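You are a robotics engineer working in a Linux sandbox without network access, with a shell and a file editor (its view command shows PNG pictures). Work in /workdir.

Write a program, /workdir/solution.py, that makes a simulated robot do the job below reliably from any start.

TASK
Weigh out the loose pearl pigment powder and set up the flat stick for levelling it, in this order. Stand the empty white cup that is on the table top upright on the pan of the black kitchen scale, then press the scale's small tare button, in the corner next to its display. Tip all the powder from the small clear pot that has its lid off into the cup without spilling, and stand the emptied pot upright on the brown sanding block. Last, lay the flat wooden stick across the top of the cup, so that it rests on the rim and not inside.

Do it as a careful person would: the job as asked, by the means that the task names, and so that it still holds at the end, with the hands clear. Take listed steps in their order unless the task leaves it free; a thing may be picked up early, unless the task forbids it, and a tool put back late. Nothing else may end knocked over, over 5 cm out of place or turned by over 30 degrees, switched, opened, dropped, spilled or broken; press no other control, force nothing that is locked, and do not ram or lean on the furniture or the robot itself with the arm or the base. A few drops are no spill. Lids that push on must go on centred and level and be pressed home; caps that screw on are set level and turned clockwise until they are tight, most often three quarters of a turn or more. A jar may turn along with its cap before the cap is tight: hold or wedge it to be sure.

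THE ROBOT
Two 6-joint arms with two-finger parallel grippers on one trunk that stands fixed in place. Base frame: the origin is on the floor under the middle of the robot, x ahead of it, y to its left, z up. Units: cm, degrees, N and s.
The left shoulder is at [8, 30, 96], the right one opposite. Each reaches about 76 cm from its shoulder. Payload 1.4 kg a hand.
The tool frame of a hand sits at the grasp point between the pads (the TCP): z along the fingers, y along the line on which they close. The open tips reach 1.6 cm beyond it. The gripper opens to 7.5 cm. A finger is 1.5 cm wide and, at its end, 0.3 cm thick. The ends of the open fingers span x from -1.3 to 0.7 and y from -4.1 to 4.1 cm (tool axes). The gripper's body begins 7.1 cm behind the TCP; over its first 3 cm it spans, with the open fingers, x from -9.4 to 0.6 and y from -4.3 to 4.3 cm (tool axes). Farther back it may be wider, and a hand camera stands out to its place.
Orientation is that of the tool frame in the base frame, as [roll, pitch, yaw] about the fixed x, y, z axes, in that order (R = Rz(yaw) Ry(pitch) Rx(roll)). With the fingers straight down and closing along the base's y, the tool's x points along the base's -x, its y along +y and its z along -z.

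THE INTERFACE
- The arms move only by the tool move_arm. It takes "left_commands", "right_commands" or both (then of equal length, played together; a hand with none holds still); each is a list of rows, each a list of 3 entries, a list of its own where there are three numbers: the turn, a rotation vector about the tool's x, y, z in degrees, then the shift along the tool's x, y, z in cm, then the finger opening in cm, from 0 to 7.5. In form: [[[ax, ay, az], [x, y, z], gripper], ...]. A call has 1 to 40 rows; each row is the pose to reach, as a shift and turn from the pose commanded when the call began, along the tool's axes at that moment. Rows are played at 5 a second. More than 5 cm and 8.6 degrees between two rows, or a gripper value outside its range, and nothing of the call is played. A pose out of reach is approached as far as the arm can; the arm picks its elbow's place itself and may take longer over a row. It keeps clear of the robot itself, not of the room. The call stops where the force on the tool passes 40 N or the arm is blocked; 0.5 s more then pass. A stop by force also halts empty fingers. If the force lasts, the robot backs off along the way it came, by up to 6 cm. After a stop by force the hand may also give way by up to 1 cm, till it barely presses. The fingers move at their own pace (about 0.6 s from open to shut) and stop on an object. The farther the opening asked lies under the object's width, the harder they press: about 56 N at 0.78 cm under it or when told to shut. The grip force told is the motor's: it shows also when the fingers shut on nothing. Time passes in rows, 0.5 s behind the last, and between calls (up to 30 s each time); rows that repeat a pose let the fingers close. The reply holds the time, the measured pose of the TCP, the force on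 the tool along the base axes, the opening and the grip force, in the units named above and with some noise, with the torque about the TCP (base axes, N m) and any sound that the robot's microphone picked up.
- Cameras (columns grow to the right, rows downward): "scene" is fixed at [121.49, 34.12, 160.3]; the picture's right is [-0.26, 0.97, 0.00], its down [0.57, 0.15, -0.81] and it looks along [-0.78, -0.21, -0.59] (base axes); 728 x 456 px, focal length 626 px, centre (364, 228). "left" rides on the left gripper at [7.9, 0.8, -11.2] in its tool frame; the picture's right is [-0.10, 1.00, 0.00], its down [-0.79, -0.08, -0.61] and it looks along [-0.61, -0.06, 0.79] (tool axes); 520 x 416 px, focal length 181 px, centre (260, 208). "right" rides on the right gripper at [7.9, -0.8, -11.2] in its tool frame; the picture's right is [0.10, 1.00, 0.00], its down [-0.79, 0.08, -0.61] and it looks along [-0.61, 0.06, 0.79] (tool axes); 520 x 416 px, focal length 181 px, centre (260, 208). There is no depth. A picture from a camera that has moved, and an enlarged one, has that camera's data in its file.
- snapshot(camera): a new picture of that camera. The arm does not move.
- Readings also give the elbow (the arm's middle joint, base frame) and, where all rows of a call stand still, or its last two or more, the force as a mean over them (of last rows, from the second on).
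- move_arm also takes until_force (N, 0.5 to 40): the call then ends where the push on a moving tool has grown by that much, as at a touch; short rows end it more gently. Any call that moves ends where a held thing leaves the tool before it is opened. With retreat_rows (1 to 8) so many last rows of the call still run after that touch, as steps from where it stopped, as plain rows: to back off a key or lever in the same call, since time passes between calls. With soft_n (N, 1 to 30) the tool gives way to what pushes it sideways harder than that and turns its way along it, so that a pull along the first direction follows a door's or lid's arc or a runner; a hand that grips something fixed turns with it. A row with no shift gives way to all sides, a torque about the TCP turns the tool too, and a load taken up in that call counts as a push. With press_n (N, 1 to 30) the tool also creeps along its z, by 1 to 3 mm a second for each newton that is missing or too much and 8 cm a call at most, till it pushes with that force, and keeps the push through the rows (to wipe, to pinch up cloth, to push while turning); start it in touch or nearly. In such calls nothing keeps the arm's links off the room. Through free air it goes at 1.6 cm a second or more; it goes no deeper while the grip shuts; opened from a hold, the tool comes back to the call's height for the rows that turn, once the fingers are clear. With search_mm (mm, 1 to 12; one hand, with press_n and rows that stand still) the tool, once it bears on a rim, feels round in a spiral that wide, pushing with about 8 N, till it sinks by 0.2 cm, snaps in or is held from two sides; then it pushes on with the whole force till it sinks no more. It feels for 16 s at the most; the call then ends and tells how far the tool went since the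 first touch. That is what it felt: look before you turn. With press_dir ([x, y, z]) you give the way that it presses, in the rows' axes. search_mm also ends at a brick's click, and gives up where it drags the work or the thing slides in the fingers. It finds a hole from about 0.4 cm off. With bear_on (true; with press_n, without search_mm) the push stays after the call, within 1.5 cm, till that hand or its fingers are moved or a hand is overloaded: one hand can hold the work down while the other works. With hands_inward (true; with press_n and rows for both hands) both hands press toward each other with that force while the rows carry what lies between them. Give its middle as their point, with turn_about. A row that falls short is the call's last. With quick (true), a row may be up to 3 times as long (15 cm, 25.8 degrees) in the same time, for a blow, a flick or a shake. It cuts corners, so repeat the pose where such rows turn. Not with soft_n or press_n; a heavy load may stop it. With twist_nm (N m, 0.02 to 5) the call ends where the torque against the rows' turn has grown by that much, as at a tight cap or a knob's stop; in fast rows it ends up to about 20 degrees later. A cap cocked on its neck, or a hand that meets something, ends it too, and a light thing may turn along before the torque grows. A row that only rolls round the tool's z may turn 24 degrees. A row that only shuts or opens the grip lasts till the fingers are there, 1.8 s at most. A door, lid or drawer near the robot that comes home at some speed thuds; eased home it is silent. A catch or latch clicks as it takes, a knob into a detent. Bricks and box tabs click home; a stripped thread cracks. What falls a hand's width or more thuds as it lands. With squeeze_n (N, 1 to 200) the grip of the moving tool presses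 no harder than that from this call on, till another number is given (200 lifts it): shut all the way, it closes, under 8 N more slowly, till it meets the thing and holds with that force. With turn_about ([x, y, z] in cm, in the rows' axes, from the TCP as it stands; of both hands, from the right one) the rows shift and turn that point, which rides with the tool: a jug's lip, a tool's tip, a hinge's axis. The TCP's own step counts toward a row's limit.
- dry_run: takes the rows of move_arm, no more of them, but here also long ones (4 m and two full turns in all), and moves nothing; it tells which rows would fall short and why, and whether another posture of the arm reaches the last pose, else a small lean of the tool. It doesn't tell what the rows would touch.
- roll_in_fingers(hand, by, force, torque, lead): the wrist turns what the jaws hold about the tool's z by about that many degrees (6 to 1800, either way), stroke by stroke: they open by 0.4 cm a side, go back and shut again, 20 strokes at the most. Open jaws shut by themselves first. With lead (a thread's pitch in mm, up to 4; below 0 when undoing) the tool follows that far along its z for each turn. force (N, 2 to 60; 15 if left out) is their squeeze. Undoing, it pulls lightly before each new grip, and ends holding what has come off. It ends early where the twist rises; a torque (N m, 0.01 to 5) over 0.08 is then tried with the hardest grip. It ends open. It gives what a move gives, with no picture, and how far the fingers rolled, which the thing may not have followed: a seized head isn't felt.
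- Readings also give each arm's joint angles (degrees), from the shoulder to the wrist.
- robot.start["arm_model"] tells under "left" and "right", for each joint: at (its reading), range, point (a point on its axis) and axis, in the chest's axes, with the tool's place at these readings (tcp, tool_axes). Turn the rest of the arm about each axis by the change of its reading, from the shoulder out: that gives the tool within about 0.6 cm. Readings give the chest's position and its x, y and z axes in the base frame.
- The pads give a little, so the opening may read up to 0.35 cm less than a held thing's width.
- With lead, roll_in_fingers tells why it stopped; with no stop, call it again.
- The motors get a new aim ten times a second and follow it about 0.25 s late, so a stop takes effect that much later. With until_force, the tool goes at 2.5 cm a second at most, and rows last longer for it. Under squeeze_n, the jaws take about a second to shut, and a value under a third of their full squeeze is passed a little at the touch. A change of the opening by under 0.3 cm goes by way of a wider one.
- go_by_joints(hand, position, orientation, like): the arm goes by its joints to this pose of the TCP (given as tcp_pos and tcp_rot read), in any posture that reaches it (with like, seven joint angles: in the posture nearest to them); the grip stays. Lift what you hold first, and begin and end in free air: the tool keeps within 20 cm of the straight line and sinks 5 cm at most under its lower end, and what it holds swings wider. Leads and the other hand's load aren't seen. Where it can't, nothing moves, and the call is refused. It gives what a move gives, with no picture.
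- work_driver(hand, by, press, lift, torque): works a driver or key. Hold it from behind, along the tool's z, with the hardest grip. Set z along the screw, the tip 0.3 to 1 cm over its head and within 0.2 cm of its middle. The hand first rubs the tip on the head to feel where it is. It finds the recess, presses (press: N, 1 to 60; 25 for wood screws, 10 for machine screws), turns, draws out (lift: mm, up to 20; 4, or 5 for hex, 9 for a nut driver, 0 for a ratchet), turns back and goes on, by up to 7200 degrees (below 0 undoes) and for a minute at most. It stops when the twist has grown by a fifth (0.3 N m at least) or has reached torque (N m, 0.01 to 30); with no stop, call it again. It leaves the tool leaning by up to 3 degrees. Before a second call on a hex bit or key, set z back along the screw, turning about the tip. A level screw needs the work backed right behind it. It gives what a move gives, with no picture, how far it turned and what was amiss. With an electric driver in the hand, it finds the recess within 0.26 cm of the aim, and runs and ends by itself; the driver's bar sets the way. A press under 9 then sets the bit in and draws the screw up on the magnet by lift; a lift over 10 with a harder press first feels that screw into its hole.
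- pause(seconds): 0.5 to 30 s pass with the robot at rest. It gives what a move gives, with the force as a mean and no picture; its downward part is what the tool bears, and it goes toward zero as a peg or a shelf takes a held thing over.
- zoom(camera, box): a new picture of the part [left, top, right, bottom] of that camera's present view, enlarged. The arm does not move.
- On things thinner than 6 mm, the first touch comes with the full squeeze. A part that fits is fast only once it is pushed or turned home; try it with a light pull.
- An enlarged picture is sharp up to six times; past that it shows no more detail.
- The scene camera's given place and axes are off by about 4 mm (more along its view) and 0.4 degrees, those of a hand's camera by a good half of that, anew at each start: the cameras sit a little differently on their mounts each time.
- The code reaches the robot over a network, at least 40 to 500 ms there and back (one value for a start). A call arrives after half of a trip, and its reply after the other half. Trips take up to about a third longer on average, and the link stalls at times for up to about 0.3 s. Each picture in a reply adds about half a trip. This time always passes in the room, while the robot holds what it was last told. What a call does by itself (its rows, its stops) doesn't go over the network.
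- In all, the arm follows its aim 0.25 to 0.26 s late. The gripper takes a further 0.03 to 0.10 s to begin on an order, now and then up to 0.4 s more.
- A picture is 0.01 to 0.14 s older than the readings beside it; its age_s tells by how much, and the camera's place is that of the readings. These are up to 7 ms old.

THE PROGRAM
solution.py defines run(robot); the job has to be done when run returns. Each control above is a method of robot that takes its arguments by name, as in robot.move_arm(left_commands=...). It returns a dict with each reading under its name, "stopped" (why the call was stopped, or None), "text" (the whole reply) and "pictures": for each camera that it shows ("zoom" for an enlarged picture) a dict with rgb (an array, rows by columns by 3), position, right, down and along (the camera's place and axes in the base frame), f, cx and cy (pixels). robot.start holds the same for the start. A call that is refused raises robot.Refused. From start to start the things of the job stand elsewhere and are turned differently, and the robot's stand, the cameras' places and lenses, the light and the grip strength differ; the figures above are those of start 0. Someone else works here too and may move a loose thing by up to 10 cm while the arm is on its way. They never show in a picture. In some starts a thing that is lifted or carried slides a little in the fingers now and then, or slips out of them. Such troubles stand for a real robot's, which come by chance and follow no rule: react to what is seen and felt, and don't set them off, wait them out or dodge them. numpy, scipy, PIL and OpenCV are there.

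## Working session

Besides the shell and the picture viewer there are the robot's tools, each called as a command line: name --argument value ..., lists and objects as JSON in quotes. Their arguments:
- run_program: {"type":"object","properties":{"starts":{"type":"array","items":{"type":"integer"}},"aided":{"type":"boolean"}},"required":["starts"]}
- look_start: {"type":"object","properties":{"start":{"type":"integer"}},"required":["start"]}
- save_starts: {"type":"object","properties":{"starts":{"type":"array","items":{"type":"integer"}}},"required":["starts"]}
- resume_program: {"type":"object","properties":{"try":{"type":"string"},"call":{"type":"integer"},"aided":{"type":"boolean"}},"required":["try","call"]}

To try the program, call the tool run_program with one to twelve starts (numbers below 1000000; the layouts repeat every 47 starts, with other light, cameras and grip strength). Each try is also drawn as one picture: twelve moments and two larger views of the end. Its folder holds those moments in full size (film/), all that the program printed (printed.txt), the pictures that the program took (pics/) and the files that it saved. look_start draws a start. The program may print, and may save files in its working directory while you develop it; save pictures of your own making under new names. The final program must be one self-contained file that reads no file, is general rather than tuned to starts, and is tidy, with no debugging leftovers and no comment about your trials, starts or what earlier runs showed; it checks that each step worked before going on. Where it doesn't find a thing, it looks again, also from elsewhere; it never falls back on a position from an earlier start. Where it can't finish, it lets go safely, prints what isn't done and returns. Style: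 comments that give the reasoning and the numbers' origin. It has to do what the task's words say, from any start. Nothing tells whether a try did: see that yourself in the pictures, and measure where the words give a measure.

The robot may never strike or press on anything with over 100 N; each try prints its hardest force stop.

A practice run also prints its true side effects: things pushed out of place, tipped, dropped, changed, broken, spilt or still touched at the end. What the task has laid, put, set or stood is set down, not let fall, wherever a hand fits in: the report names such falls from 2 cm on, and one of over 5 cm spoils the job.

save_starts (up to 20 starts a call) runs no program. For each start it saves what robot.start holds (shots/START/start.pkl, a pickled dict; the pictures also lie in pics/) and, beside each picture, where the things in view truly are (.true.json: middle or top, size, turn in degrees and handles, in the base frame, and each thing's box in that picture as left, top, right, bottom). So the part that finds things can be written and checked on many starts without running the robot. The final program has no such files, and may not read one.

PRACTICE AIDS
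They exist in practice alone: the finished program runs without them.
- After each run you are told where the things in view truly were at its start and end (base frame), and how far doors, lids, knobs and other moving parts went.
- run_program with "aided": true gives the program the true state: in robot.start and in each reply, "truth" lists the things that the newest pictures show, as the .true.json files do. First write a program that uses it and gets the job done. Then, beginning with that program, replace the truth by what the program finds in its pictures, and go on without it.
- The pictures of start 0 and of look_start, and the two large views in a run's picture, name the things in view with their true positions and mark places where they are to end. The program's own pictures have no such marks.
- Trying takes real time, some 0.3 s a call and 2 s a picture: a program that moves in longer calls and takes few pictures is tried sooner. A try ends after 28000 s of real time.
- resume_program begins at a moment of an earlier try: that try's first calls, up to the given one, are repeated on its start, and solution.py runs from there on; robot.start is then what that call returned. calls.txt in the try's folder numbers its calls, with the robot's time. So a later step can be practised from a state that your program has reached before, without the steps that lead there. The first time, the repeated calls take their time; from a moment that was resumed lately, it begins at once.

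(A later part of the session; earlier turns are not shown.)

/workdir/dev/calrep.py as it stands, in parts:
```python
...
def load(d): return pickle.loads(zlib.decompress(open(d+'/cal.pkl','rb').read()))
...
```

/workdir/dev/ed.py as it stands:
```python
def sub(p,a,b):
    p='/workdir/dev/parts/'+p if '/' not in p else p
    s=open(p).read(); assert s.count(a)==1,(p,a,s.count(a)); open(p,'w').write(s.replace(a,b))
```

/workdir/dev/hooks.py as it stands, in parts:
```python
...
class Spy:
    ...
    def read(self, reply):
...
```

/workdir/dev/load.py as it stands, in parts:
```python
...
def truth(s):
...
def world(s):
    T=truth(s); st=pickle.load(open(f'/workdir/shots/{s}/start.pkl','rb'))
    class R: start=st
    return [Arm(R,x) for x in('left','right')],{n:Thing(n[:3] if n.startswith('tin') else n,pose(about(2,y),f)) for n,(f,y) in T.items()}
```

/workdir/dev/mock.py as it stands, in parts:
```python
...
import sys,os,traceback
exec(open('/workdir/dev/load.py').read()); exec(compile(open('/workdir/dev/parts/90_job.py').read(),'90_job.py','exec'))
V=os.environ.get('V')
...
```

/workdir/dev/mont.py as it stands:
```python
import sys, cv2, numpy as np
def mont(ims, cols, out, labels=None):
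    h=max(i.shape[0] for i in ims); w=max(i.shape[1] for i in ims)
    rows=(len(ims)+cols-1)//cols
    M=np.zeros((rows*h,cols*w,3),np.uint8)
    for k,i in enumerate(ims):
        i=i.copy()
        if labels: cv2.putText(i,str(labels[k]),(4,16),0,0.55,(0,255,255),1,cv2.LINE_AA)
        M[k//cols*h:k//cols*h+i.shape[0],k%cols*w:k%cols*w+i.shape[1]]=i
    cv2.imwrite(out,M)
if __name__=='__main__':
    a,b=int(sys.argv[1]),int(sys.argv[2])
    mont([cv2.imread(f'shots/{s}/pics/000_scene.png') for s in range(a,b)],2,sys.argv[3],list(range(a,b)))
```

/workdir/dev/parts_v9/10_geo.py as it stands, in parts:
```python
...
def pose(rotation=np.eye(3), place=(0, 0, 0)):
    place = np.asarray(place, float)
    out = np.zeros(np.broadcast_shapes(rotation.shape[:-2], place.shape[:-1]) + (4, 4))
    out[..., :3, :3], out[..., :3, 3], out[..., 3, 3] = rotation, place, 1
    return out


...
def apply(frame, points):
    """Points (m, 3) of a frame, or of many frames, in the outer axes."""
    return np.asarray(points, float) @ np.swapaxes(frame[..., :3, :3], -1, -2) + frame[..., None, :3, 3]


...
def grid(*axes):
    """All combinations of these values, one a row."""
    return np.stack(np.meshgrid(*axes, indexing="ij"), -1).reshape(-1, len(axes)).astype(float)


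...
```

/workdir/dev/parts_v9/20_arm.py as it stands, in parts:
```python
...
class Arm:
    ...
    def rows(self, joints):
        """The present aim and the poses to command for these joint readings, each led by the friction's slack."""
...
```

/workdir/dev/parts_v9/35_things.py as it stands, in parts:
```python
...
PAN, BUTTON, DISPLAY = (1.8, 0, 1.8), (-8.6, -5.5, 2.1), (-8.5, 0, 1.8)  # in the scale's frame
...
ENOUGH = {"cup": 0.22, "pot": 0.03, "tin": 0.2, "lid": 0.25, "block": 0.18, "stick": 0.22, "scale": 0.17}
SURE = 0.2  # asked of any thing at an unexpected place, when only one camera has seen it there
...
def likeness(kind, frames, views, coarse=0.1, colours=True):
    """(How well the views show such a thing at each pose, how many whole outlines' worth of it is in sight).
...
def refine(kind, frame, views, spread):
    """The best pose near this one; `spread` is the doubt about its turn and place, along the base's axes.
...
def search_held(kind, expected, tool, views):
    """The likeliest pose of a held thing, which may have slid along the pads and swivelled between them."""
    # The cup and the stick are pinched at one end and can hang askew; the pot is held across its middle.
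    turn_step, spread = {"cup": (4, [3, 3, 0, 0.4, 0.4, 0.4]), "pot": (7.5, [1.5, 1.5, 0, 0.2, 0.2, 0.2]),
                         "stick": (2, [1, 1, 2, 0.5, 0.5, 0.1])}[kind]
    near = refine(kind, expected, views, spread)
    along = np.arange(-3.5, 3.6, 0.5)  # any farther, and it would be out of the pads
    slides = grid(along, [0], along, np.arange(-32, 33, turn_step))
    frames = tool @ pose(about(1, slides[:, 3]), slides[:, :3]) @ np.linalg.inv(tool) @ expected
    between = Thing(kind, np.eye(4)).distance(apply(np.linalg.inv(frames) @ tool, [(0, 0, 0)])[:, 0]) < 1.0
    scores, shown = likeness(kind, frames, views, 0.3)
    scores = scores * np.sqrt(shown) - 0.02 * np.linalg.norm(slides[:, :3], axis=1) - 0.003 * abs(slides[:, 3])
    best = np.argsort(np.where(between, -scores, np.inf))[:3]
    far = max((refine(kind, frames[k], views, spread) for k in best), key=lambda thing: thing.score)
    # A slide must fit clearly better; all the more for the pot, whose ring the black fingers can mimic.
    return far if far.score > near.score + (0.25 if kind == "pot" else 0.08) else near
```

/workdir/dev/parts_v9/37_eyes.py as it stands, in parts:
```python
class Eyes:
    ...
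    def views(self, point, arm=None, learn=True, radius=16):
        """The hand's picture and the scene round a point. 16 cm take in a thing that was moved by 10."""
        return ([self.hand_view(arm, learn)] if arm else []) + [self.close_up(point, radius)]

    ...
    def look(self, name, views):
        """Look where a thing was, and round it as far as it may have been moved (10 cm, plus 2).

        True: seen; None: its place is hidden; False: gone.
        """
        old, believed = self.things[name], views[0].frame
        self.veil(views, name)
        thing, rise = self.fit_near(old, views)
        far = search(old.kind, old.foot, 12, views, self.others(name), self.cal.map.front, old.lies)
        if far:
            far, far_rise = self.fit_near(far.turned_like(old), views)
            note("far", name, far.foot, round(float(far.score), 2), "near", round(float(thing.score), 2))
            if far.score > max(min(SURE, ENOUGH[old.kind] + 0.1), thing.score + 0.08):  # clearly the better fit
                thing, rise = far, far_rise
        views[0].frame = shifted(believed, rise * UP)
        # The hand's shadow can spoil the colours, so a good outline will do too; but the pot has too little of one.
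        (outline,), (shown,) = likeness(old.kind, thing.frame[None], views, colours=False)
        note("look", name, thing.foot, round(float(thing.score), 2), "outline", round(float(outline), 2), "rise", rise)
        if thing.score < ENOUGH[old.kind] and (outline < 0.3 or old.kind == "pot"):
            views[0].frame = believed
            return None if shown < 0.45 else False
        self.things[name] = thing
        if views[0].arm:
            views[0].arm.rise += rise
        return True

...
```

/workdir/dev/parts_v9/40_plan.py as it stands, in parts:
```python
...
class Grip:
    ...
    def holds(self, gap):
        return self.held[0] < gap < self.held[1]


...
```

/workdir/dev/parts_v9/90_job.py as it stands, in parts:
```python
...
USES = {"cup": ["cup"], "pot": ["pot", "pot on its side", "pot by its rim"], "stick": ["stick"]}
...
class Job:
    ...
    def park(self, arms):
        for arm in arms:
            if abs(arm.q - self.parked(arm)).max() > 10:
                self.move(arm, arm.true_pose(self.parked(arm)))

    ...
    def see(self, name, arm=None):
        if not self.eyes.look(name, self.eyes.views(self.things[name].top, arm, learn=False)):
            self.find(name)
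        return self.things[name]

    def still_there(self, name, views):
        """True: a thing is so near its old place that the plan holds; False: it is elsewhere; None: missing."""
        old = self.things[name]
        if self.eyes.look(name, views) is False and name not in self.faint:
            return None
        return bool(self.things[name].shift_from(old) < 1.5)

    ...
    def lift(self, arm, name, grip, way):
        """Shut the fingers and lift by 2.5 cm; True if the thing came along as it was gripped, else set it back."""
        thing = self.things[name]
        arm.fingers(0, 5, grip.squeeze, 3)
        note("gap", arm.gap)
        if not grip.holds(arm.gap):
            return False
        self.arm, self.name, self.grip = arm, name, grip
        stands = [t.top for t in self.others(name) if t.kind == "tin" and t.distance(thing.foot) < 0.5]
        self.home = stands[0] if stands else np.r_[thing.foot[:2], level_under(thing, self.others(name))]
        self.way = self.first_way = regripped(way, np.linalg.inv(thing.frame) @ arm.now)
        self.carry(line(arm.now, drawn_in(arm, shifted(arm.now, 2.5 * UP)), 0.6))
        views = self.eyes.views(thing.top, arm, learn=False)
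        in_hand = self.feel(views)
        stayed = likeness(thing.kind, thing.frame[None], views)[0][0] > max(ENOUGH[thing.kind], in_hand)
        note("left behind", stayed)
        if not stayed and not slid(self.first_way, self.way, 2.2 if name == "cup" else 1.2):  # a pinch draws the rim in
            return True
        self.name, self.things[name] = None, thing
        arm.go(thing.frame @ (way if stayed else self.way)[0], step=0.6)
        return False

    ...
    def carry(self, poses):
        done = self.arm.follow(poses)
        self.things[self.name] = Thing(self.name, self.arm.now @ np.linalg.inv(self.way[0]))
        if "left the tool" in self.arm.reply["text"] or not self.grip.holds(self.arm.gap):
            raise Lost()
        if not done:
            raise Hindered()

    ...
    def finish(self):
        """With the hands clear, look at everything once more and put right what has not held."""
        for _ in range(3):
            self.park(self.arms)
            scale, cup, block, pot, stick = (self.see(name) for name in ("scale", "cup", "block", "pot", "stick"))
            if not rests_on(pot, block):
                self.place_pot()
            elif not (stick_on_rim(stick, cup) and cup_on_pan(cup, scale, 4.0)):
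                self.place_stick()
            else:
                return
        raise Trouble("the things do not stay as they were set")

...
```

```bash
cd /workdir && cat dev/parts/20_arm.py; tail -75 runs/056_start1015/calls.txt | cut -c1-110 | head -50
```

```text
# -------------------------------------------------------------------------------------------------------- arms

JOINTS = [0, 1, 3, 4, 5, 6]  # of the seven angles in a reading, the third never changes
# Friction keeps each joint about this many degrees behind its command; the loaded shoulder and elbow the most.
SLACK = np.array([0.25, 0.55, 0.45, 0.25, 0.3, 0.3])
MOST_ROWS = 40  # in one call


def hand_balls(gap):
    """The hand as balls (x, y, z, radius) in the tool frame, after the robot's description.

    The fingers are wedges that grow from their tips at z = 1.6 to the body at z = -7.1. Behind them come the
    body, the wrist, and the stalk that carries the camera on the +x side.
    """
    balls = []
    for z, back, thick in [(1.3, -0.6, 0.5), (0.5, -1.2, 0.6), (-0.5, -2.0, 0.9), (-2, -3.2, 1.6),
                           (-3.8, -5.3, 2.4), (-5.8, -9.2, 3.0)]:
        r = thick / 2
        for x in np.linspace(0.7 - r, back + r, int((0.7 - back) / (1.6 * r + 0.3)) + 1):
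            balls += [(x, side * (gap / 2 + r), z, r) for side in (-1, 1)]
    balls += [(x, y, -8.4, 1.7) for x in (-0.9, -4.4, -7.9) for y in (-3, 0, 3)]
    balls += [(-4.4, 0, z, 3.1) for z in (-11, -14, -17)]
    balls += [(x, 0, -12.2, 1.0) for x in (0, 2, 4, 6)]
    balls += [(8.6, y, -12.1, 1.8) for y in (-0.8, 0.8)]
    return np.array(balls)


class Arm:
    """One arm. `q` stands for its six joint readings; poses are true ones, with the calibration applied."""

    def __init__(self, robot, side):
        self.robot, self.side, self.reply = robot, side, robot.start
        self.out = 1 if side == "left" else -1
        self.grip, self.slack = 7.5, np.zeros(6)
        # Set by the calibration: the joints' zero errors, their give under load, and how the arm sits on the
        # trunk and the camera on the hand.
        self.offset, self.sag, self.footing, self.mount = np.zeros(6), np.zeros(6), np.eye(4), np.eye(4)
        self.rise = 0.0  # what is left of the height error, as seen at the place of work
        model, chest = robot.start["arm_model"][side], np.array(robot.start["chest position"])
        self.low, self.high = np.array(model["range"])[JOINTS].T
        self.zero = np.array(model["at"])[JOINTS]
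        self.points = np.array(model["point"])[JOINTS] + chest
        self.axes = np.array(model["axis"])[JOINTS]
        tool = pose(Rotation.from_matrix(np.transpose(model["tool_axes"])).as_matrix(), model["tcp"] + chest)
        # Restate the model for the posture in which all axes lie along the base's; `inverse` builds on that.
        upright = np.array([0, 0, 0, 0, 90.0, 0])
        links = self.links(upright)
        self.tool = links[-1] @ tool
        self.points = np.array([apply(f, [p])[0] for f, p in zip(links, self.points)])
        self.axes = np.round([f[:3, :3] @ a for f, a in zip(links, self.axes)])
        self.zero = upright
        self.base = self.points[0]
        self.wrist = np.array([self.points[5, 0], self.base[1], self.points[4, 2]])

    def links(self, q):
        """How each link has moved from the model's posture."""
        frame, out = np.eye(4), []
        for j, (point, axis) in enumerate(zip(self.points, self.axes)):
            rotation = turn(np.multiply.outer(q[..., j] - self.zero[j], axis))
            frame = frame @ pose(rotation, point - rotation @ point)
            out.append(frame)
        return out

    def forward(self, q):
        """The tool's pose as the robot reads it."""
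        return self.links(q)[-1] @ self.tool

    def inverse(self, frame):
        """(Joint angles for a pose as read, how far the arm is short of its full stretch).

        The first joint swings an upright plane, the next three bend in it (complex numbers here), and the
        last two turn the hand about the wrist point.
        """
        hand = frame @ np.linalg.inv(self.tool)
        wrist = apply(hand, [self.wrist])[..., 0, :] - self.base
        swing = bearing(wrist)
        lean, yaw, roll = Rotation.from_matrix(about(2, -swing) @ hand[..., :3, :3]).as_euler("YXZ").T
        chain = np.diff(np.vstack([self.points[:4], self.wrist]), axis=0)
        foot, upper, fore, last = chain[:, 2] + 1j * chain[:, 0]
        w = wrist[..., 2] + 1j * np.hypot(wrist[..., 0], wrist[..., 1]) - foot - last * np.exp(1j * lean)
        cosine = (abs(w) ** 2 - abs(upper) ** 2 - abs(fore) ** 2) / (2 * abs(upper * fore))
        elbow = np.arccos(np.clip(cosine, -1, 1)) - np.angle(fore / upper)
        shoulder = np.angle(w / (upper + fore * np.exp(1j * elbow)))
        q = np.degrees(np.stack([np.radians(swing) * self.axes[0, 2], shoulder, elbow, lean - shoulder - elbow,
                                 yaw * self.axes[4, 0], roll * self.axes[5, 2]], -1))
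        q[..., 3] = wrap(q[..., 3])
        return q + self.zero, abs(upper) + abs(fore) - abs(w)

    def levers(self, q):
        """The lever of the hand's weight about each joint; a soft joint gives in proportion to it."""
        links = self.links(q)
        centre = apply(links[-1] @ self.tool, [(-4.4, 0, -10)])[..., 0, :]  # middle of the gripper's body
        return np.stack([(np.cross(centre - apply(f, [p])[..., 0, :], -UP) * (f[..., :3, :3] @ a)).sum(-1)
                         for f, p, a in zip(links, self.points, self.axes)], -1)

    def true_pose(self, q):
        return shifted(self.footing @ self.forward(q + self.offset + self.sag * self.levers(q)), self.rise * UP)

    def true_angles(self, frames):
        """As `inverse`, for true poses."""
        return self.inverse(np.linalg.inv(self.footing) @ shifted(frames, -self.rise * UP))

    def readings_for(self, frames):
        q = self.true_angles(frames)[0] - self.offset
        return q - self.sag * self.levers(q)

    def ease(self, frames):
        """Room left to the reach, in cm. 3 degrees to a joint's end count as 1 cm, after a margin of 2."""
        q, spare = self.true_angles(frames)
        q = q - self.offset
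        return np.minimum(spare, (np.minimum(q - self.low, self.high - q).min(-1) - 2) / 3)

    def balls(self, frames, gap):
        """Hand, forearm (8 cm thick) and wrist motors at these tool poses, as (centres, radii)."""
        links = self.footing @ self.links(self.true_angles(frames)[0])
        elbow, knuckle = self.points[2], self.points[3]
        hand = hand_balls(gap)
        parts = [apply(frames, hand[:, :3]),
                 apply(links[2], np.linspace(elbow, knuckle, 5)),
                 apply(links[3], [self.points[4] + (-1.5, 0, 0), self.points[4] + (-0.5, 0, -4.5)])]
        return np.concatenate(parts, -2), np.r_[hand[:, 3], [4.0] * 5, 3.7, 3.7]

    def body(self):
        """The whole arm as it stands, as balls (x, y, z, radius) a little larger than life, to mask it."""
        centres, radii = self.balls(self.now, self.gap)
        elbow, knuckle = centres[-7], centres[-3]
        limbs = np.concatenate([np.linspace(self.base, elbow, 10), np.linspace(elbow, knuckle, 10)])
        return np.c_[np.concatenate([centres, limbs]), np.r_[radii + 0.35, [5.0] * 20]]

    @property
    def q(self):
        """The angles come rounded to 0.1 degrees, so they are reckoned from the finer reading of the tool."""
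        rotation = Rotation.from_euler("xyz", self.reply[self.side + "_tcp_rot"], degrees=True).as_matrix()
        fine = self.inverse(pose(rotation, self.reply[self.side + "_tcp_pos"]))[0]
        rounded = np.array(self.reply[self.side + "_joint angles"])[JOINTS]
        return fine if abs(fine - rounded).max() < 0.3 else rounded

    @property
    def now(self):
        return self.true_pose(self.q)

    @property
    def gap(self):
        return self.reply[self.side + "_finger_gap"]

    def rows(self, joints):
        """The present aim and the poses to command for these joint readings, each led by the friction's slack."""
        here = self.q
        rows = [self.forward(here + self.slack)]
        for goal in joints:
            # Near full stretch a short step of the hand whips the elbow round, which sets a soft arm swinging.
            pace = np.interp(min(here[2], goal[2]), [40, 75], [1.5, 8])
            for q in np.linspace(here, goal, int(abs(goal[2] - here[2]) / pace) + 2)[1:]:
                self.slack = np.clip(self.slack + q - here, -SLACK, SLACK)
                rows.extend(line(rows[-1], self.forward(q + self.slack), 2.7))  # 8.1 degrees; 8.6 are allowed
                here = q
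        return np.array(rows)

    def follow(self, frames):
        return play({self: self.readings_for(np.asarray(frames))})

    def go(self, *goals, step=1.0, within=None):
        """Along straight lines through these poses at `step` cm a row, to `within` cm of the last if given."""
        done = self.follow(np.concatenate([line(a, b, step) for a, b in zip((self.now,) + goals, goals)]))
        return done and (within is None or self.settle(goals[-1], within))

    def settle(self, goal, within):
        """Make up for what the tool has come to rest off its goal; False if stopped.

        Each try adds to the command. Friction swallows under 2 cm in all, so a hand that lags by more is
        bearing on something, and is relieved.
        """
        lags = [(goal - self.now)[:3, 3]]
        while len(lags) <= 3 and np.linalg.norm(lags[-1]) > within:
            note("  settle", -lags[-1], turn_of(np.linalg.inv(goal) @ self.now), self.q, self.reply[self.side + "_wrist_force"])
            if not self.follow([goal]):
                return False
            lags.append((goal - self.now)[:3, 3])
        note("  settled", -lags[-1], "RELIEVED" * bool(np.linalg.norm(sum(lags)) >= 2))
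        return np.linalg.norm(sum(lags)) < 2 or self.go(shifted(self.now, -sum(lags[1:])))

    def fingers(self, opening, rows, squeeze=200, steps=1):
        """Move the fingers in `steps` rows and wait `rows` more for them. A squeeze of 200 N means no limit."""
        openings = list(np.linspace(self.gap, opening, steps + 1)[1:].clip(0, 7.5)) + [opening] * rows
        self.grip = opening
        commands = [[[0, 0, 0], [0, 0, 0], float(g)] for g in openings]
        self.reply = self.robot.move_arm(**{self.side + "_commands": commands}, squeeze_n=squeeze)

    def polar(self, swing, distance, height, pitch, yaw, roll):
        """A tool pose given round the arm's base."""
        place = self.base + distance * heading(swing)
        place[2] = height
        return pose(pointing(swing + yaw, pitch, roll), place)


def play(moves):
    """Play joint readings on one arm or on both; False if the robot stopped short."""
    rows = {arm: arm.rows(joints) for arm, joints in moves.items()}
    count = max(len(r) for r in rows.values())
    for k in range(1, count, MOST_ROWS):
        commands = {}
        for arm, r in rows.items():
            poses = r[np.minimum(np.arange(k - 1, min(k + MOST_ROWS, count)), len(r) - 1)]
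            commands[arm.side + "_commands"] = [[turn_of(s).tolist(), s[:3, 3].tolist(), float(arm.grip)]
                                                for s in np.linalg.inv(poses[0]) @ poses[1:]]
        reply = arm.robot.move_arm(**commands)
        for arm in moves:
            arm.reply = reply
            arm.slack = arm.slack * (not reply["stopped"])  # after a stop the command is the measured pose
        if reply["stopped"]:
            note("stopped", reply["stopped"])
            return False
    return True
183 412.0 s move_arm
184 412.0 s snapshot
185 412.1 s zoom
186 416.1 s move_arm
187 416.1 s snapshot
188 416.3 s zoom
189 419.9 s move_arm
190 420.0 s snapshot
191 420.1 s zoom
192 423.1 s move_arm
193 424.2 s move_arm
194 426.2 s move_arm
195 428.5 s move_arm
196 428.6 s snapshot
197 428.7 s zoom
198 436.9 s move_arm
199 437.0 s zoom
200 437.4 s zoom
201 437.7 s zoom
202 438.1 s zoom
203 438.5 s zoom
204 447.5 s move_arm
205 447.6 s snapshot
206 447.8 s zoom
207 450.1 s move_arm
208 451.7 s move_arm
209 451.8 s snapshot
210 451.9 s zoom
211 455.9 s move_arm
212 457.4 s move_arm
213 457.4 s snapshot
214 457.6 s zoom
215 459.9 s move_arm
216 459.9 s snapshot
217 460.1 s zoom
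218 465.0 s move_arm
219 465.0 s snapshot
220 465.2 s zoom
221 467.9 s move_arm
222 469.2 s move_arm
223 471.2 s move_arm
224 473.5 s move_arm
225 473.6 s snapshot
226 473.7 s zoom
227 481.6 s move_arm
228 481.6 s zoom
229 482.1 s zoom
230 482.4 s zoom
231 482.8 s zoom
232 483.1 s zoom
```

```bash
cd /workdir && cat > /tmp/e1.py <<'EOF'
import sys; sys.path.insert(0,'/workdir/dev')
from ed import sub
P='/workdir/dev/parts/'
import inspect; print(inspect.getsource(sub))
EOF
python3 /tmp/e1.py
```

```text
def sub(p,a,b):
    p='/workdir/dev/parts/'+p if '/' not in p else p
    s=open(p).read(); assert s.count(a)==1,(p,a,s.count(a)); open(p,'w').write(s.replace(a,b))
```

```bash
cd /workdir && cat > /tmp/e1.py <<'EOF'
import sys; sys.path.insert(0,'/workdir/dev')
from ed import sub
sub('35_things.py','''    near = refine(kind, expected, views, spread)
    along =''','''    near = refine(kind, expected, views, spread)
    if likeness(kind, expected[None], views)[1][0] < 0.7:  # only a place that is mostly in sight can show as empty
        return near
    along =''')
sub('37_eyes.py','''            if far.score > max(min(SURE, ENOUGH[old.kind] + 0.1), thing.score + 0.08):  # clearly the better fit
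                thing, rise = far, far_rise
''','''            # A move needs a clearly better fit, and more in sight than one corner that would suit both poses.
            in_sight = likeness(old.kind, np.array([thing.frame, far.frame]), views)[1].sum()
            if far.score > max(min(SURE, ENOUGH[old.kind] + 0.1), thing.score + 0.08) and in_sight > 1:
                thing, rise = far, far_rise
''')
sub('90_job.py','''        stayed = likeness(thing.kind, thing.frame[None], views)[0][0] > max(ENOUGH[thing.kind], in_hand)
''','''        too_thin = grip.holds(0)  # for the finger gap to tell that it was left behind
        stayed = too_thin and likeness(thing.kind, thing.frame[None], views)[0][0] > max(ENOUGH[thing.kind], in_hand)
''')
sub('90_job.py','''        """With the hands clear, look at everything once more and put right what has not held."""
        for _ in range(3):
            self.park(self.arms)
            scale, cup, block, pot, stick = (self.see(name) for name in ("scale", "cup", "block", "pot", "stick"))
''','''        """With the hands clear, look once more at what was set down, and put right what has not held.

        The scale and the block are mostly covered by now, and cannot have moved without what they carry.
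        """
        names = "scale", "cup", "block", "pot", "stick"
        for _ in range(3):
            self.park(self.arms)
            if not all(self.still_there(name, self.eyes.views(self.things[name].top)) for name in USES):
                for name in names:
                    self.see(name)
            scale, cup, block, pot, stick = (self.things[name] for name in names)
''')
EOF
python3 /tmp/e1.py && sh dev/build.sh && echo built
```

```text
built
```

run_program --starts '[1012,1015,1071]' --aided true

```text
start 1012: the program ran to its end; ended at 443 s after 170 calls; force stops 0; side effects: none; picture: runs/058_start1012/film.png
truly, at the start (base frame, cm): mixing cup middle [64.9, 23.6, 94.7], turned 156.0 degrees; kitchen scale pan top [52.8, -0.9, 91.8], turned -90.0 degrees; kitchen scale tare button middle [42.4, -6.4, 91.9], slid to -0.0 (shut 0.0, open 0.2); pearl pigment pot middle [55.3, -19.3, 104.0], turned -55.0 degrees; sanding block middle [56.9, -36.1, 91.5], turned -6.0 degrees; stir stick middle [48.0, 24.1, 101.9], turned -105.0 degrees; lid middle [42.0, -17.9, 90.5], turned -90.0 degrees; gloss paint tin middle [48.0, 24.1, 95.9], turned -90.0 degrees; gloss paint tin middle [55.0, -17.9, 95.9], turned -90.0 degrees; kitchen scale middle [51.0, -0.9, 90.9], turned -90.0 degrees; mixing drawer middle [56.5, -51.8, 76.5], slid to 0.0 (shut 0.0, open 38.0); glove drawer middle [56.4, -0.5, 76.5], slid to 0.0 (shut 0.0, open 38.0); clamp drawer middle [56.5, 60.2, 76.5], slid to 0.0 (shut 0.0, open 38.0)
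truly, at the end (base frame, cm): mixing cup middle [52.7, -0.9, 96.5], turned 116.0 degrees; kitchen scale pan top [52.8, -0.9, 91.8], turned -90.0 degrees; kitchen scale tare button middle [42.4, -6.4, 91.9], slid to -0.0 (shut 0.0, open 0.2); pearl pigment pot middle [57.2, -36.1, 95.2], turned -29.0 degrees; sanding block middle [56.9, -36.1, 91.5], turned -6.0 degrees; stir stick middle [52.4, -1.0, 101.4], turned -105.0 degrees
truly, parts that move: kitchen scale tare button slides from 0 (shut) to 2 (open) mm: -0 at the start, -0 to 0.9 on the way, -0 at the end; mixing drawer slides from 0 (shut) to 380 (open) mm: 0 at the start, 0 to 0 on the way, 0 at the end; glove drawer slides from 0 (shut) to 380 (open) mm: 0 at the start, 0 to 0 on the way, 0 at the end; clamp drawer slides from 0 (shut) to 380 (open) mm: 0 at the start, 0 to 0 on the way, 0 at the end
Done: the powder is in the tared cup, the pot is on the block and the stick lies across the rim.

start 1015: the program ran to its end; ended at 402 s after 166 calls; force stops 0; side effects: none; picture: runs/058_start1015/film.png
truly, at the start (base frame, cm): mixing cup middle [71.1, 22.4, 94.7], turned 127.0 degrees; kitchen scale pan top [57.8, 3.8, 91.8], turned -90.0 degrees; kitchen scale tare button middle [47.4, -1.7, 91.9], slid to -0.0 (shut 0.0, open 0.2); pearl pigment pot middle [60.9, -12.3, 104.0], turned -81.0 degrees; sanding block middle [47.6, -26.5, 91.5], turned 71.0 degrees; stir stick middle [53.0, 28.8, 101.9], turned -105.0 degrees; lid middle [47.0, -13.2, 90.5], turned -90.0 degrees; gloss paint tin middle [53.0, 28.8, 95.9], turned -90.0 degrees; mixing drawer middle [61.5, -36.8, 76.5], slid to 0.0 (shut 0.0, open 38.0); gloss paint tin middle [60.0, -13.2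, 95.9], turned -90.0 degrees; glove drawer middle [61.4, 14.5, 76.5], slid to 0.0 (shut 0.0, open 38.0); kitchen scale middle [56.0, 3.8, 90.9], turned -90.0 degrees
truly, at the end (base frame, cm): mixing cup middle [57.9, 3.6, 96.5], turned 114.0 degrees; kitchen scale pan top [57.8, 3.8, 91.8], turned -90.0 degrees; kitchen scale tare button middle [47.4, -1.7, 91.9], slid to -0.0 (shut 0.0, open 0.2); pearl pigment pot middle [47.7, -26.8, 95.2], turned 0.0 degrees; sanding block middle [48.0, -26.6, 91.5], turned 71.0 degrees; stir stick middle [57.8, 4.0, 101.4], turned -105.0 degrees
truly, parts that move: kitchen scale tare button slides from 0 (shut) to 2 (open) mm: -0 at the start, -0 to 0.6 on the way, -0 at the end; mixing drawer slides from 0 (shut) to 380 (open) mm: 0 at the start, 0 to 0 on the way, 0 at the end; glove drawer slides from 0 (shut) to 380 (open) mm: 0 at the start, 0 to 0 on the way, 0 at the end; heat gun fan turns from 0 (shut) to 360 (open) degrees: 0 at the start, 0 to 0 on the way, 0 at the end
Done: the powder is in the tared cup, the pot is on the block and the stick lies across the rim.

start 1071: the program ran to its end; ended at 408 s after 173 calls; force stops 0; side effects: none; picture: runs/058_start1071/film.png
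truly, at the start (base frame, cm): mixing cup middle [76.6, 12.6, 94.7], turned -4.0 degrees; kitchen scale pan top [57.8, 2.2, 91.8], turned -90.0 degrees; kitchen scale tare button middle [47.4, -3.3, 91.9], slid to -0.0 (shut 0.0, open 0.2); pearl pigment pot middle [57.9, -13.7, 104.0], turned 4.0 degrees; sanding block middle [61.9, -31.8, 91.5], turned 125.0 degrees; stir stick middle [53.0, 27.2, 101.9], turned -105.0 degrees; lid middle [47.0, -14.8, 90.5], turned -90.0 degrees; gloss paint tin middle [53.0, 27.2, 95.9], turned -90.0 degrees; gloss paint tin middle [60.0, -14.8, 95.9], turned -90.0 degrees; glove drawer middle [61.4, -15.5, 76.5], slid to 0.0 (shut 0.0, open 38.0); clamp drawer middle [61.5, 45.2, 76.5], slid to 0.0 (shut 0.0, open 38.0); kitchen scale middle [56.0, 2.2, 90.9], turned -90.0 degrees
truly, at the end (base frame, cm): mixing cup middle [57.3, 2.4, 96.5], turned 3.0 degrees; kitchen scale pan top [57.8, 2.2, 91.8], turned -90.0 degrees; kitchen scale tare button middle [47.4, -3.3, 91.9], slid to -0.0 (shut 0.0, open 0.2); pearl pigment pot middle [62.3, -31.7, 95.2], turned 18.0 degrees; sanding block middle [61.9, -31.8, 91.5], turned 125.0 degrees; stir stick middle [57.2, 2.2, 101.4], turned -105.0 degrees
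truly, parts that move: kitchen scale tare button slides from 0 (shut) to 2 (open) mm: -0 at the start, -0 to 0.2 on the way, -0 at the end; glove drawer slides from 0 (shut) to 380 (open) mm: 0 at the start, 0 to 0 on the way, 0 at the end; clamp drawer slides from 0 (shut) to 380 (open) mm: 0 at the start, 0 to 0 on the way, 0 at the end; mixing drawer slides from 0 (shut) to 380 (open) mm: 0 at the start, 0 to 0 on the way, 0 at the end; cam clamp lever turns from 0 (shut) to 90 (open) degrees: 0 at the start, 0 to 0 on the way, 0 at the end
Done: the powder is in the tared cup, the pot is on the block and the stick lies across the rim.
```

```bash
cd /workdir && cat dev/disp.py; python3 dev/disp.py 048 056 058; ls runs/056_start1012/film
```

```text
# montage of the scale's display in the last look at it, and of the end state
exec(open('/workdir/dev/load.py').read())
from PIL import Image
import re
ims=[];lab=[]
for d in sorted(glob.glob(f'/workdir/runs/{sys.argv[1]}_*')):
    s=int(d.split('start')[1]); T=truth(s%47); X=T['scale'][0]+DISPLAY; best=[]
    fs=sorted(f for f in glob.glob(d+'/pics/*.png') if '/000_' not in f)
    for k,f in enumerate(fs):
        j=json.load(open(f[:-4]+'.json'))
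        if 'zoom' not in f or k<len(fs)-8: continue
        A=np.array([j[k] for k in('right','down','along')]); P=(X+grid([-3,3],[-5,5],[0])-j['position'])@A.T; px=P[:,:2]/P[:,2:]*j['f']+(j['cx'],j['cy'])
        im=cv2.imread(f)
        if (px>0).all() and (px<im.shape[1::-1]).all(): best.append((j['f'],k,im,px))
    _,_,im,px=max(best,key=lambda b:b[:2])
    H=cv2.getPerspectiveTransform(np.float32(px),np.float32([[200,120],[0,120],[200,0],[0,0]]))
    ims.append(cv2.warpPerspective(im,H,(200,120))); lab.append(str(s))
mont(ims,4,'/workdir/dev/m0.png',lab)
00_0s.png
01_23s.png
02_47s.png
03_71s.png
04_102s.png
05_123s.png
06_143s.png
07_172s.png
08_208s.png
09_258s.png
10_298s.png
11_338s.pngTraceback (most recent call last):
  File "/workdir/dev/disp.py", line 15, in <module>
    _,_,im,px=max(best,key=lambda b:b[:2])
              ~~~^^^^^^^^^^^^^^^^^^^^^^^^^
ValueError: max() iterable argument is empty
```

View /workdir/dev/m0.png

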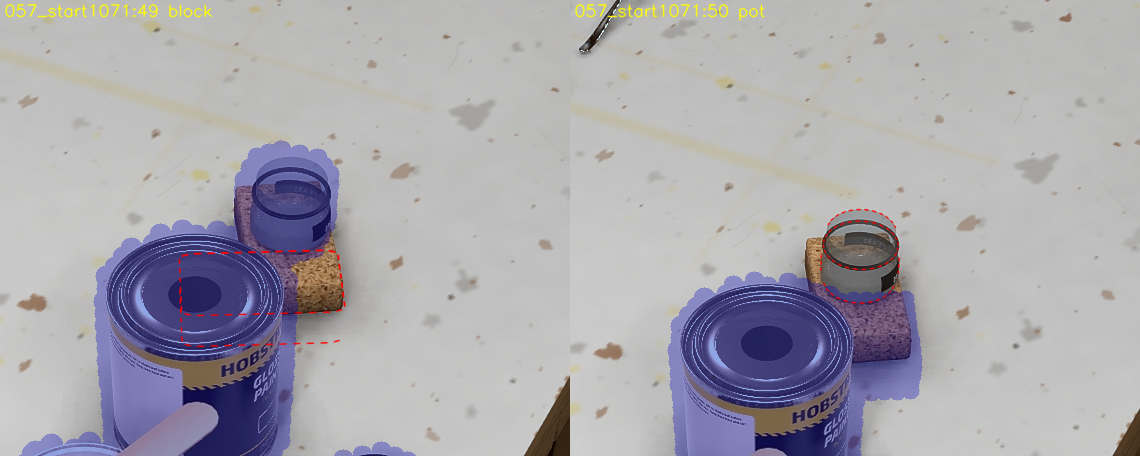

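```bash
cd /workdir && cat > dev/disp.py <<'EOF'
# montage of the scale's display in the last scene zoom that shows it
exec(open('/workdir/dev/load.py').read())
ims=[];lab=[]
for d in [d for a in sys.argv[1:] for d in sorted(glob.glob(f'/workdir/runs/{a}_*'))]:
    s=int(d.split('start')[1]); T=truth(s%47); X=T['scale'][0]+DISPLAY; best=[]
    fs=sorted((f for f in glob.glob(d+'/pics/*.png') if '/000_' not in f),key=lambda f:int(f.split('/')[-1].split('_')[0]))
    for k,f in enumerate(fs):
        if 'zoom' not in f: continue
        j=json.load(open(f[:-4]+'.json'))
        A=np.array([j[k] for k in('right','down','along')]); P=(X+grid([-3,3],[-5,5],[0])-j['position'])@A.T; px=P[:,:2]/P[:,2:]*j['f']+(j['cx'],j['cy'])
        size=np.array([2*j.get('width',0) or 728,456])
        im=cv2.imread(f); c=px.mean(0)
        if (c>20).all() and (c<np.array(im.shape[1::-1])-20).all(): best.append((k,im,px))
    if not best: continue
    k,im,px=best[-1]
    H=cv2.getPerspectiveTransform(np.float32(px),np.float32([[200,120],[0,120],[200,0],[0,0]]))
    ims.append(cv2.warpPerspective(im,H,(200,120))); lab.append('%d -%d'%(s,len(fs)-1-k))
mont(ims,5,'/workdir/dev/m0.png',lab)
EOF
python3 dev/disp.py 048 056 058
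```

```text
(no output)
```

View /workdir/dev/m0.png

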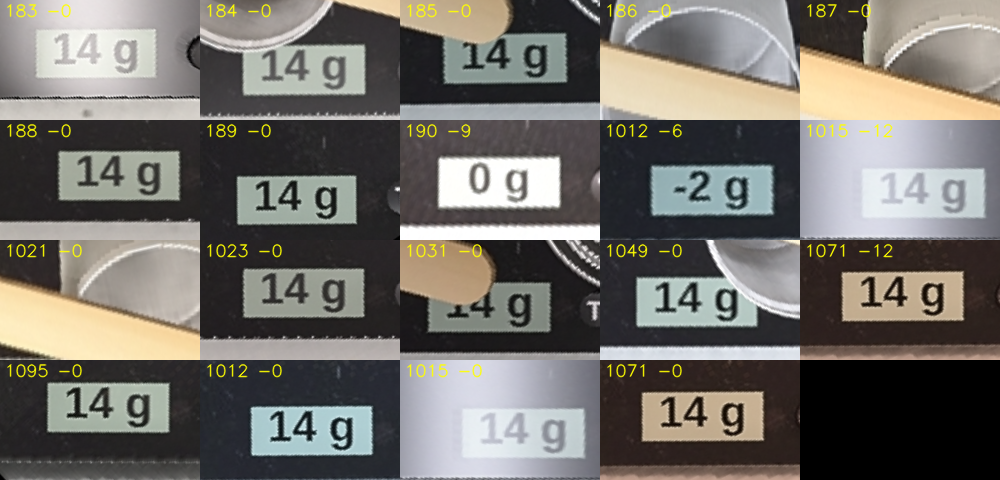

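```bash
cd /workdir && cat > dev/disp2.py <<'EOF'
# the scale's display in all pictures of one try from a given picture on
exec(open('/workdir/dev/load.py').read())
ims=[];lab=[]
d=glob.glob(f'/workdir/runs/{sys.argv[1]}')[0]
s=int(d.split('start')[1]); T=truth(s%47); X=T['scale'][0]+DISPLAY
for f in sorted((f for f in glob.glob(d+'/pics/*.png') if '/000_' not in f),key=lambda f:int(f.split('/')[-1].split('_')[0])):
    n=int(f.split('/')[-1].split('_')[0])
    if n<int(sys.argv[2]) or n>int(sys.argv[3]): continue
    j=json.load(open(f[:-4]+'.json'))
    A=np.array([j[k] for k in('right','down','along')]); P=(X+grid([-4,4],[-7,7],[0])-j['position'])@A.T; px=P[:,:2]/P[:,2:]*j['f']+(j['cx'],j['cy'])
    im=cv2.imread(f); c=px.mean(0)
    if (P[:,2]>2).all() and (c>10).all() and (c<np.array(im.shape[1::-1])-10).all():
        H=cv2.getPerspectiveTransform(np.float32(px),np.float32([[200,120],[0,120],[200,0],[0,0]]))
        ims.append(cv2.warpPerspective(im,H,(200,120))); lab.append(f.split('/')[-1][:-4])
mont(ims,6,'/workdir/dev/m0.png',lab)
EOF
python3 dev/disp2.py 056_start1012 60 150; sed -n 68,100p runs/056_start1012/calls.txt | tr '\n' ';'; ls runs/056_start1012/pics | grep png | tr '\n' ' '
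```

```text
68 181.8 s snapshot;69 182.1 s zoom;70 189.2 s move_arm;71 197.8 s move_arm;72 199.5 s move_arm;73 208.2 s move_arm;74 208.4 s snapshot;75 209.0 s zoom;76 212.5 s move_arm;77 214.4 s move_arm;78 215.8 s move_arm;79 218.3 s move_arm;80 227.0 s move_arm;81 227.9 s move_arm;82 236.7 s move_arm;83 242.0 s move_arm;84 242.1 s snapshot;85 242.4 s zoom;86 245.2 s move_arm;87 246.9 s move_arm;88 247.1 s snapshot;89 247.3 s zoom;90 251.6 s move_arm;91 253.2 s move_arm;92 253.4 s snapshot;93 253.6 s zoom;94 258.4 s move_arm;95 260.6 s move_arm;96 263.3 s move_arm;97 263.4 s snapshot;98 263.7 s zoom;99 273.4 s move_arm;100 281.3 s move_arm;000_left.png 000_right.png 000_scene.png 004_scene.png 005_zoom.png 006_zoom.png 007_zoom.png 008_zoom.png 011_left.png 013_left.png 016_left.png 018_left.png 021_left.png 024_left.png 027_left.png 029_left.png 032_left.png 038_right.png 040_right.png 043_right.png 045_right.png 048_right.png 051_right.png 054_right.png 056_right.png 059_right.png 068_left.png 069_zoom.png 072_left.png 073_zoom.png 077_left.png 078_zoom.png 081_left.png 082_zoom.png 088_left.png 089_zoom.png 095_right.png 097_zoom.png 108_left.png 109_zoom.png 112_left.png 113_zoom.png 116_left.png 117_zoom.png 122_left.png 123_zoom.png 127_zoom.png 128_scene.png 129_zoom.png 130_zoom.png 131_zoom.png 132_zoom.png 134_left.png 137_left.png 139_left.png 143_right.png 145_right.png 147_right.png 
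```

View /workdir/dev/m0.png

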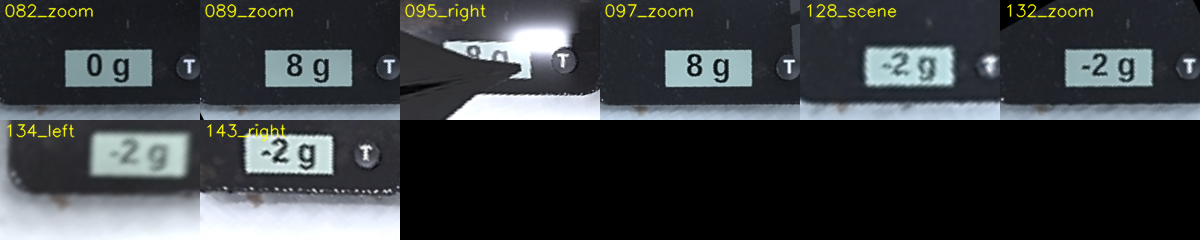

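```bash
cd /workdir && python3 dev/disp2.py 057_start1012 90 260; cat > /tmp/w.py <<'EOF'
__name__='x'
exec(open('/workdir/dev/load.py').read())
f=open('/workdir/runs/057_start1012/rows.pkl','rb')
arms,things=world(1012%47)
while True:
    try: n,name,k,r=pickle.load(f)
    except EOFError: break
    if 92<=n<=98 and name=='move_arm':
        F=pose(Rotation.from_euler('xyz',r['left_tcp_rot'],degrees=True).as_matrix(),r['left_tcp_pos'])
        print(n,r['left_tcp_pos'],r['left_tcp_rot'],r['left_wrist_force'],'click' in r['text'],'camera',apply(F,[(8.6,0,-12.1)])[0])
EOF
python3 /tmp/w.py
```

```text
92 [54.19, -19.58, 105.91] [14.3, 85.8, -35.2] [-3.5, 3.7, 0.3] False camera [ 46.87 -10.76  96.47]
93 [54.29, -19.6, 106.97] [21.9, 87.7, -27.7] [0.1, 0.1, -2.8] False camera [ 46.76 -10.55  97.93]
96 [55.32, -21.4, 107.53] [-4.7, 53.7, -55.0] [-6.8, 8.1, 2.8] True camera [ 51.85 -18.18  93.46]
97 [55.33, -21.4, 107.54] [-4.6, 53.6, -55.0] [-6.8, 6.5, 2.8] False camera [ 51.89 -18.18  93.46]
98 [51.34, -16.62, 107.36] [-4.9, 52.4, -55.6] [6.0, -8.1, -1.3] False camera [ 48.06 -13.65  93.19]
```

View /workdir/dev/m0.png

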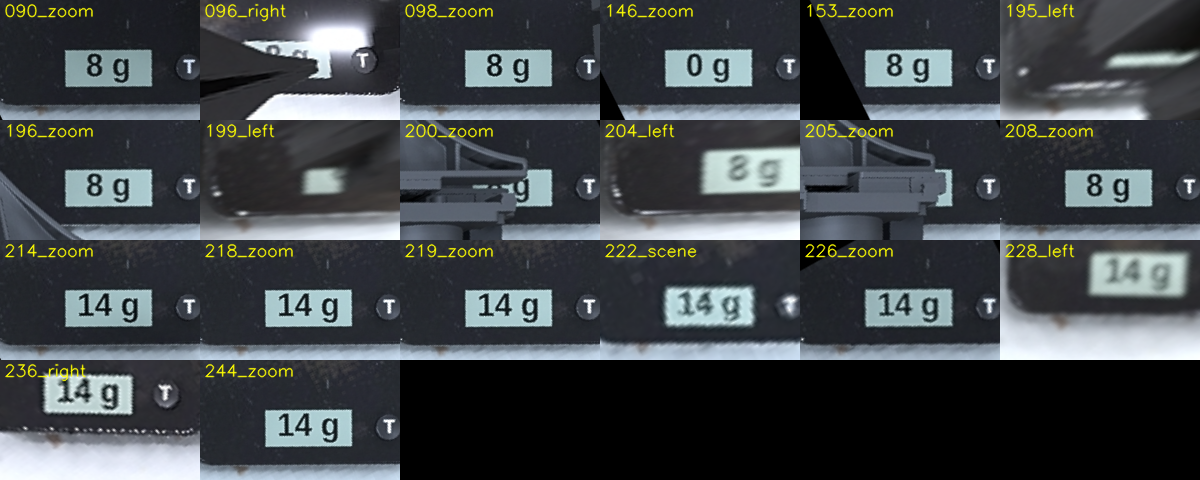

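```bash
cd /workdir && sed -i "s/ims.append(cv2.warpPerspective(im,H,(200,120))); lab.append('%d -%d'%(s,len(fs)-1-k))/ims.append(cv2.resize(cv2.warpPerspective(im,H,(200,120)),(130,78),interpolation=cv2.INTER_AREA)); lab.append('%d'%s)/; s/mont(ims,5,/mont(ims,10,/" dev/disp.py && python3 dev/disp.py 017 018 019 023 024 025 029 032 033 034 035 036 037 044 045
```

```text
(no output)
```

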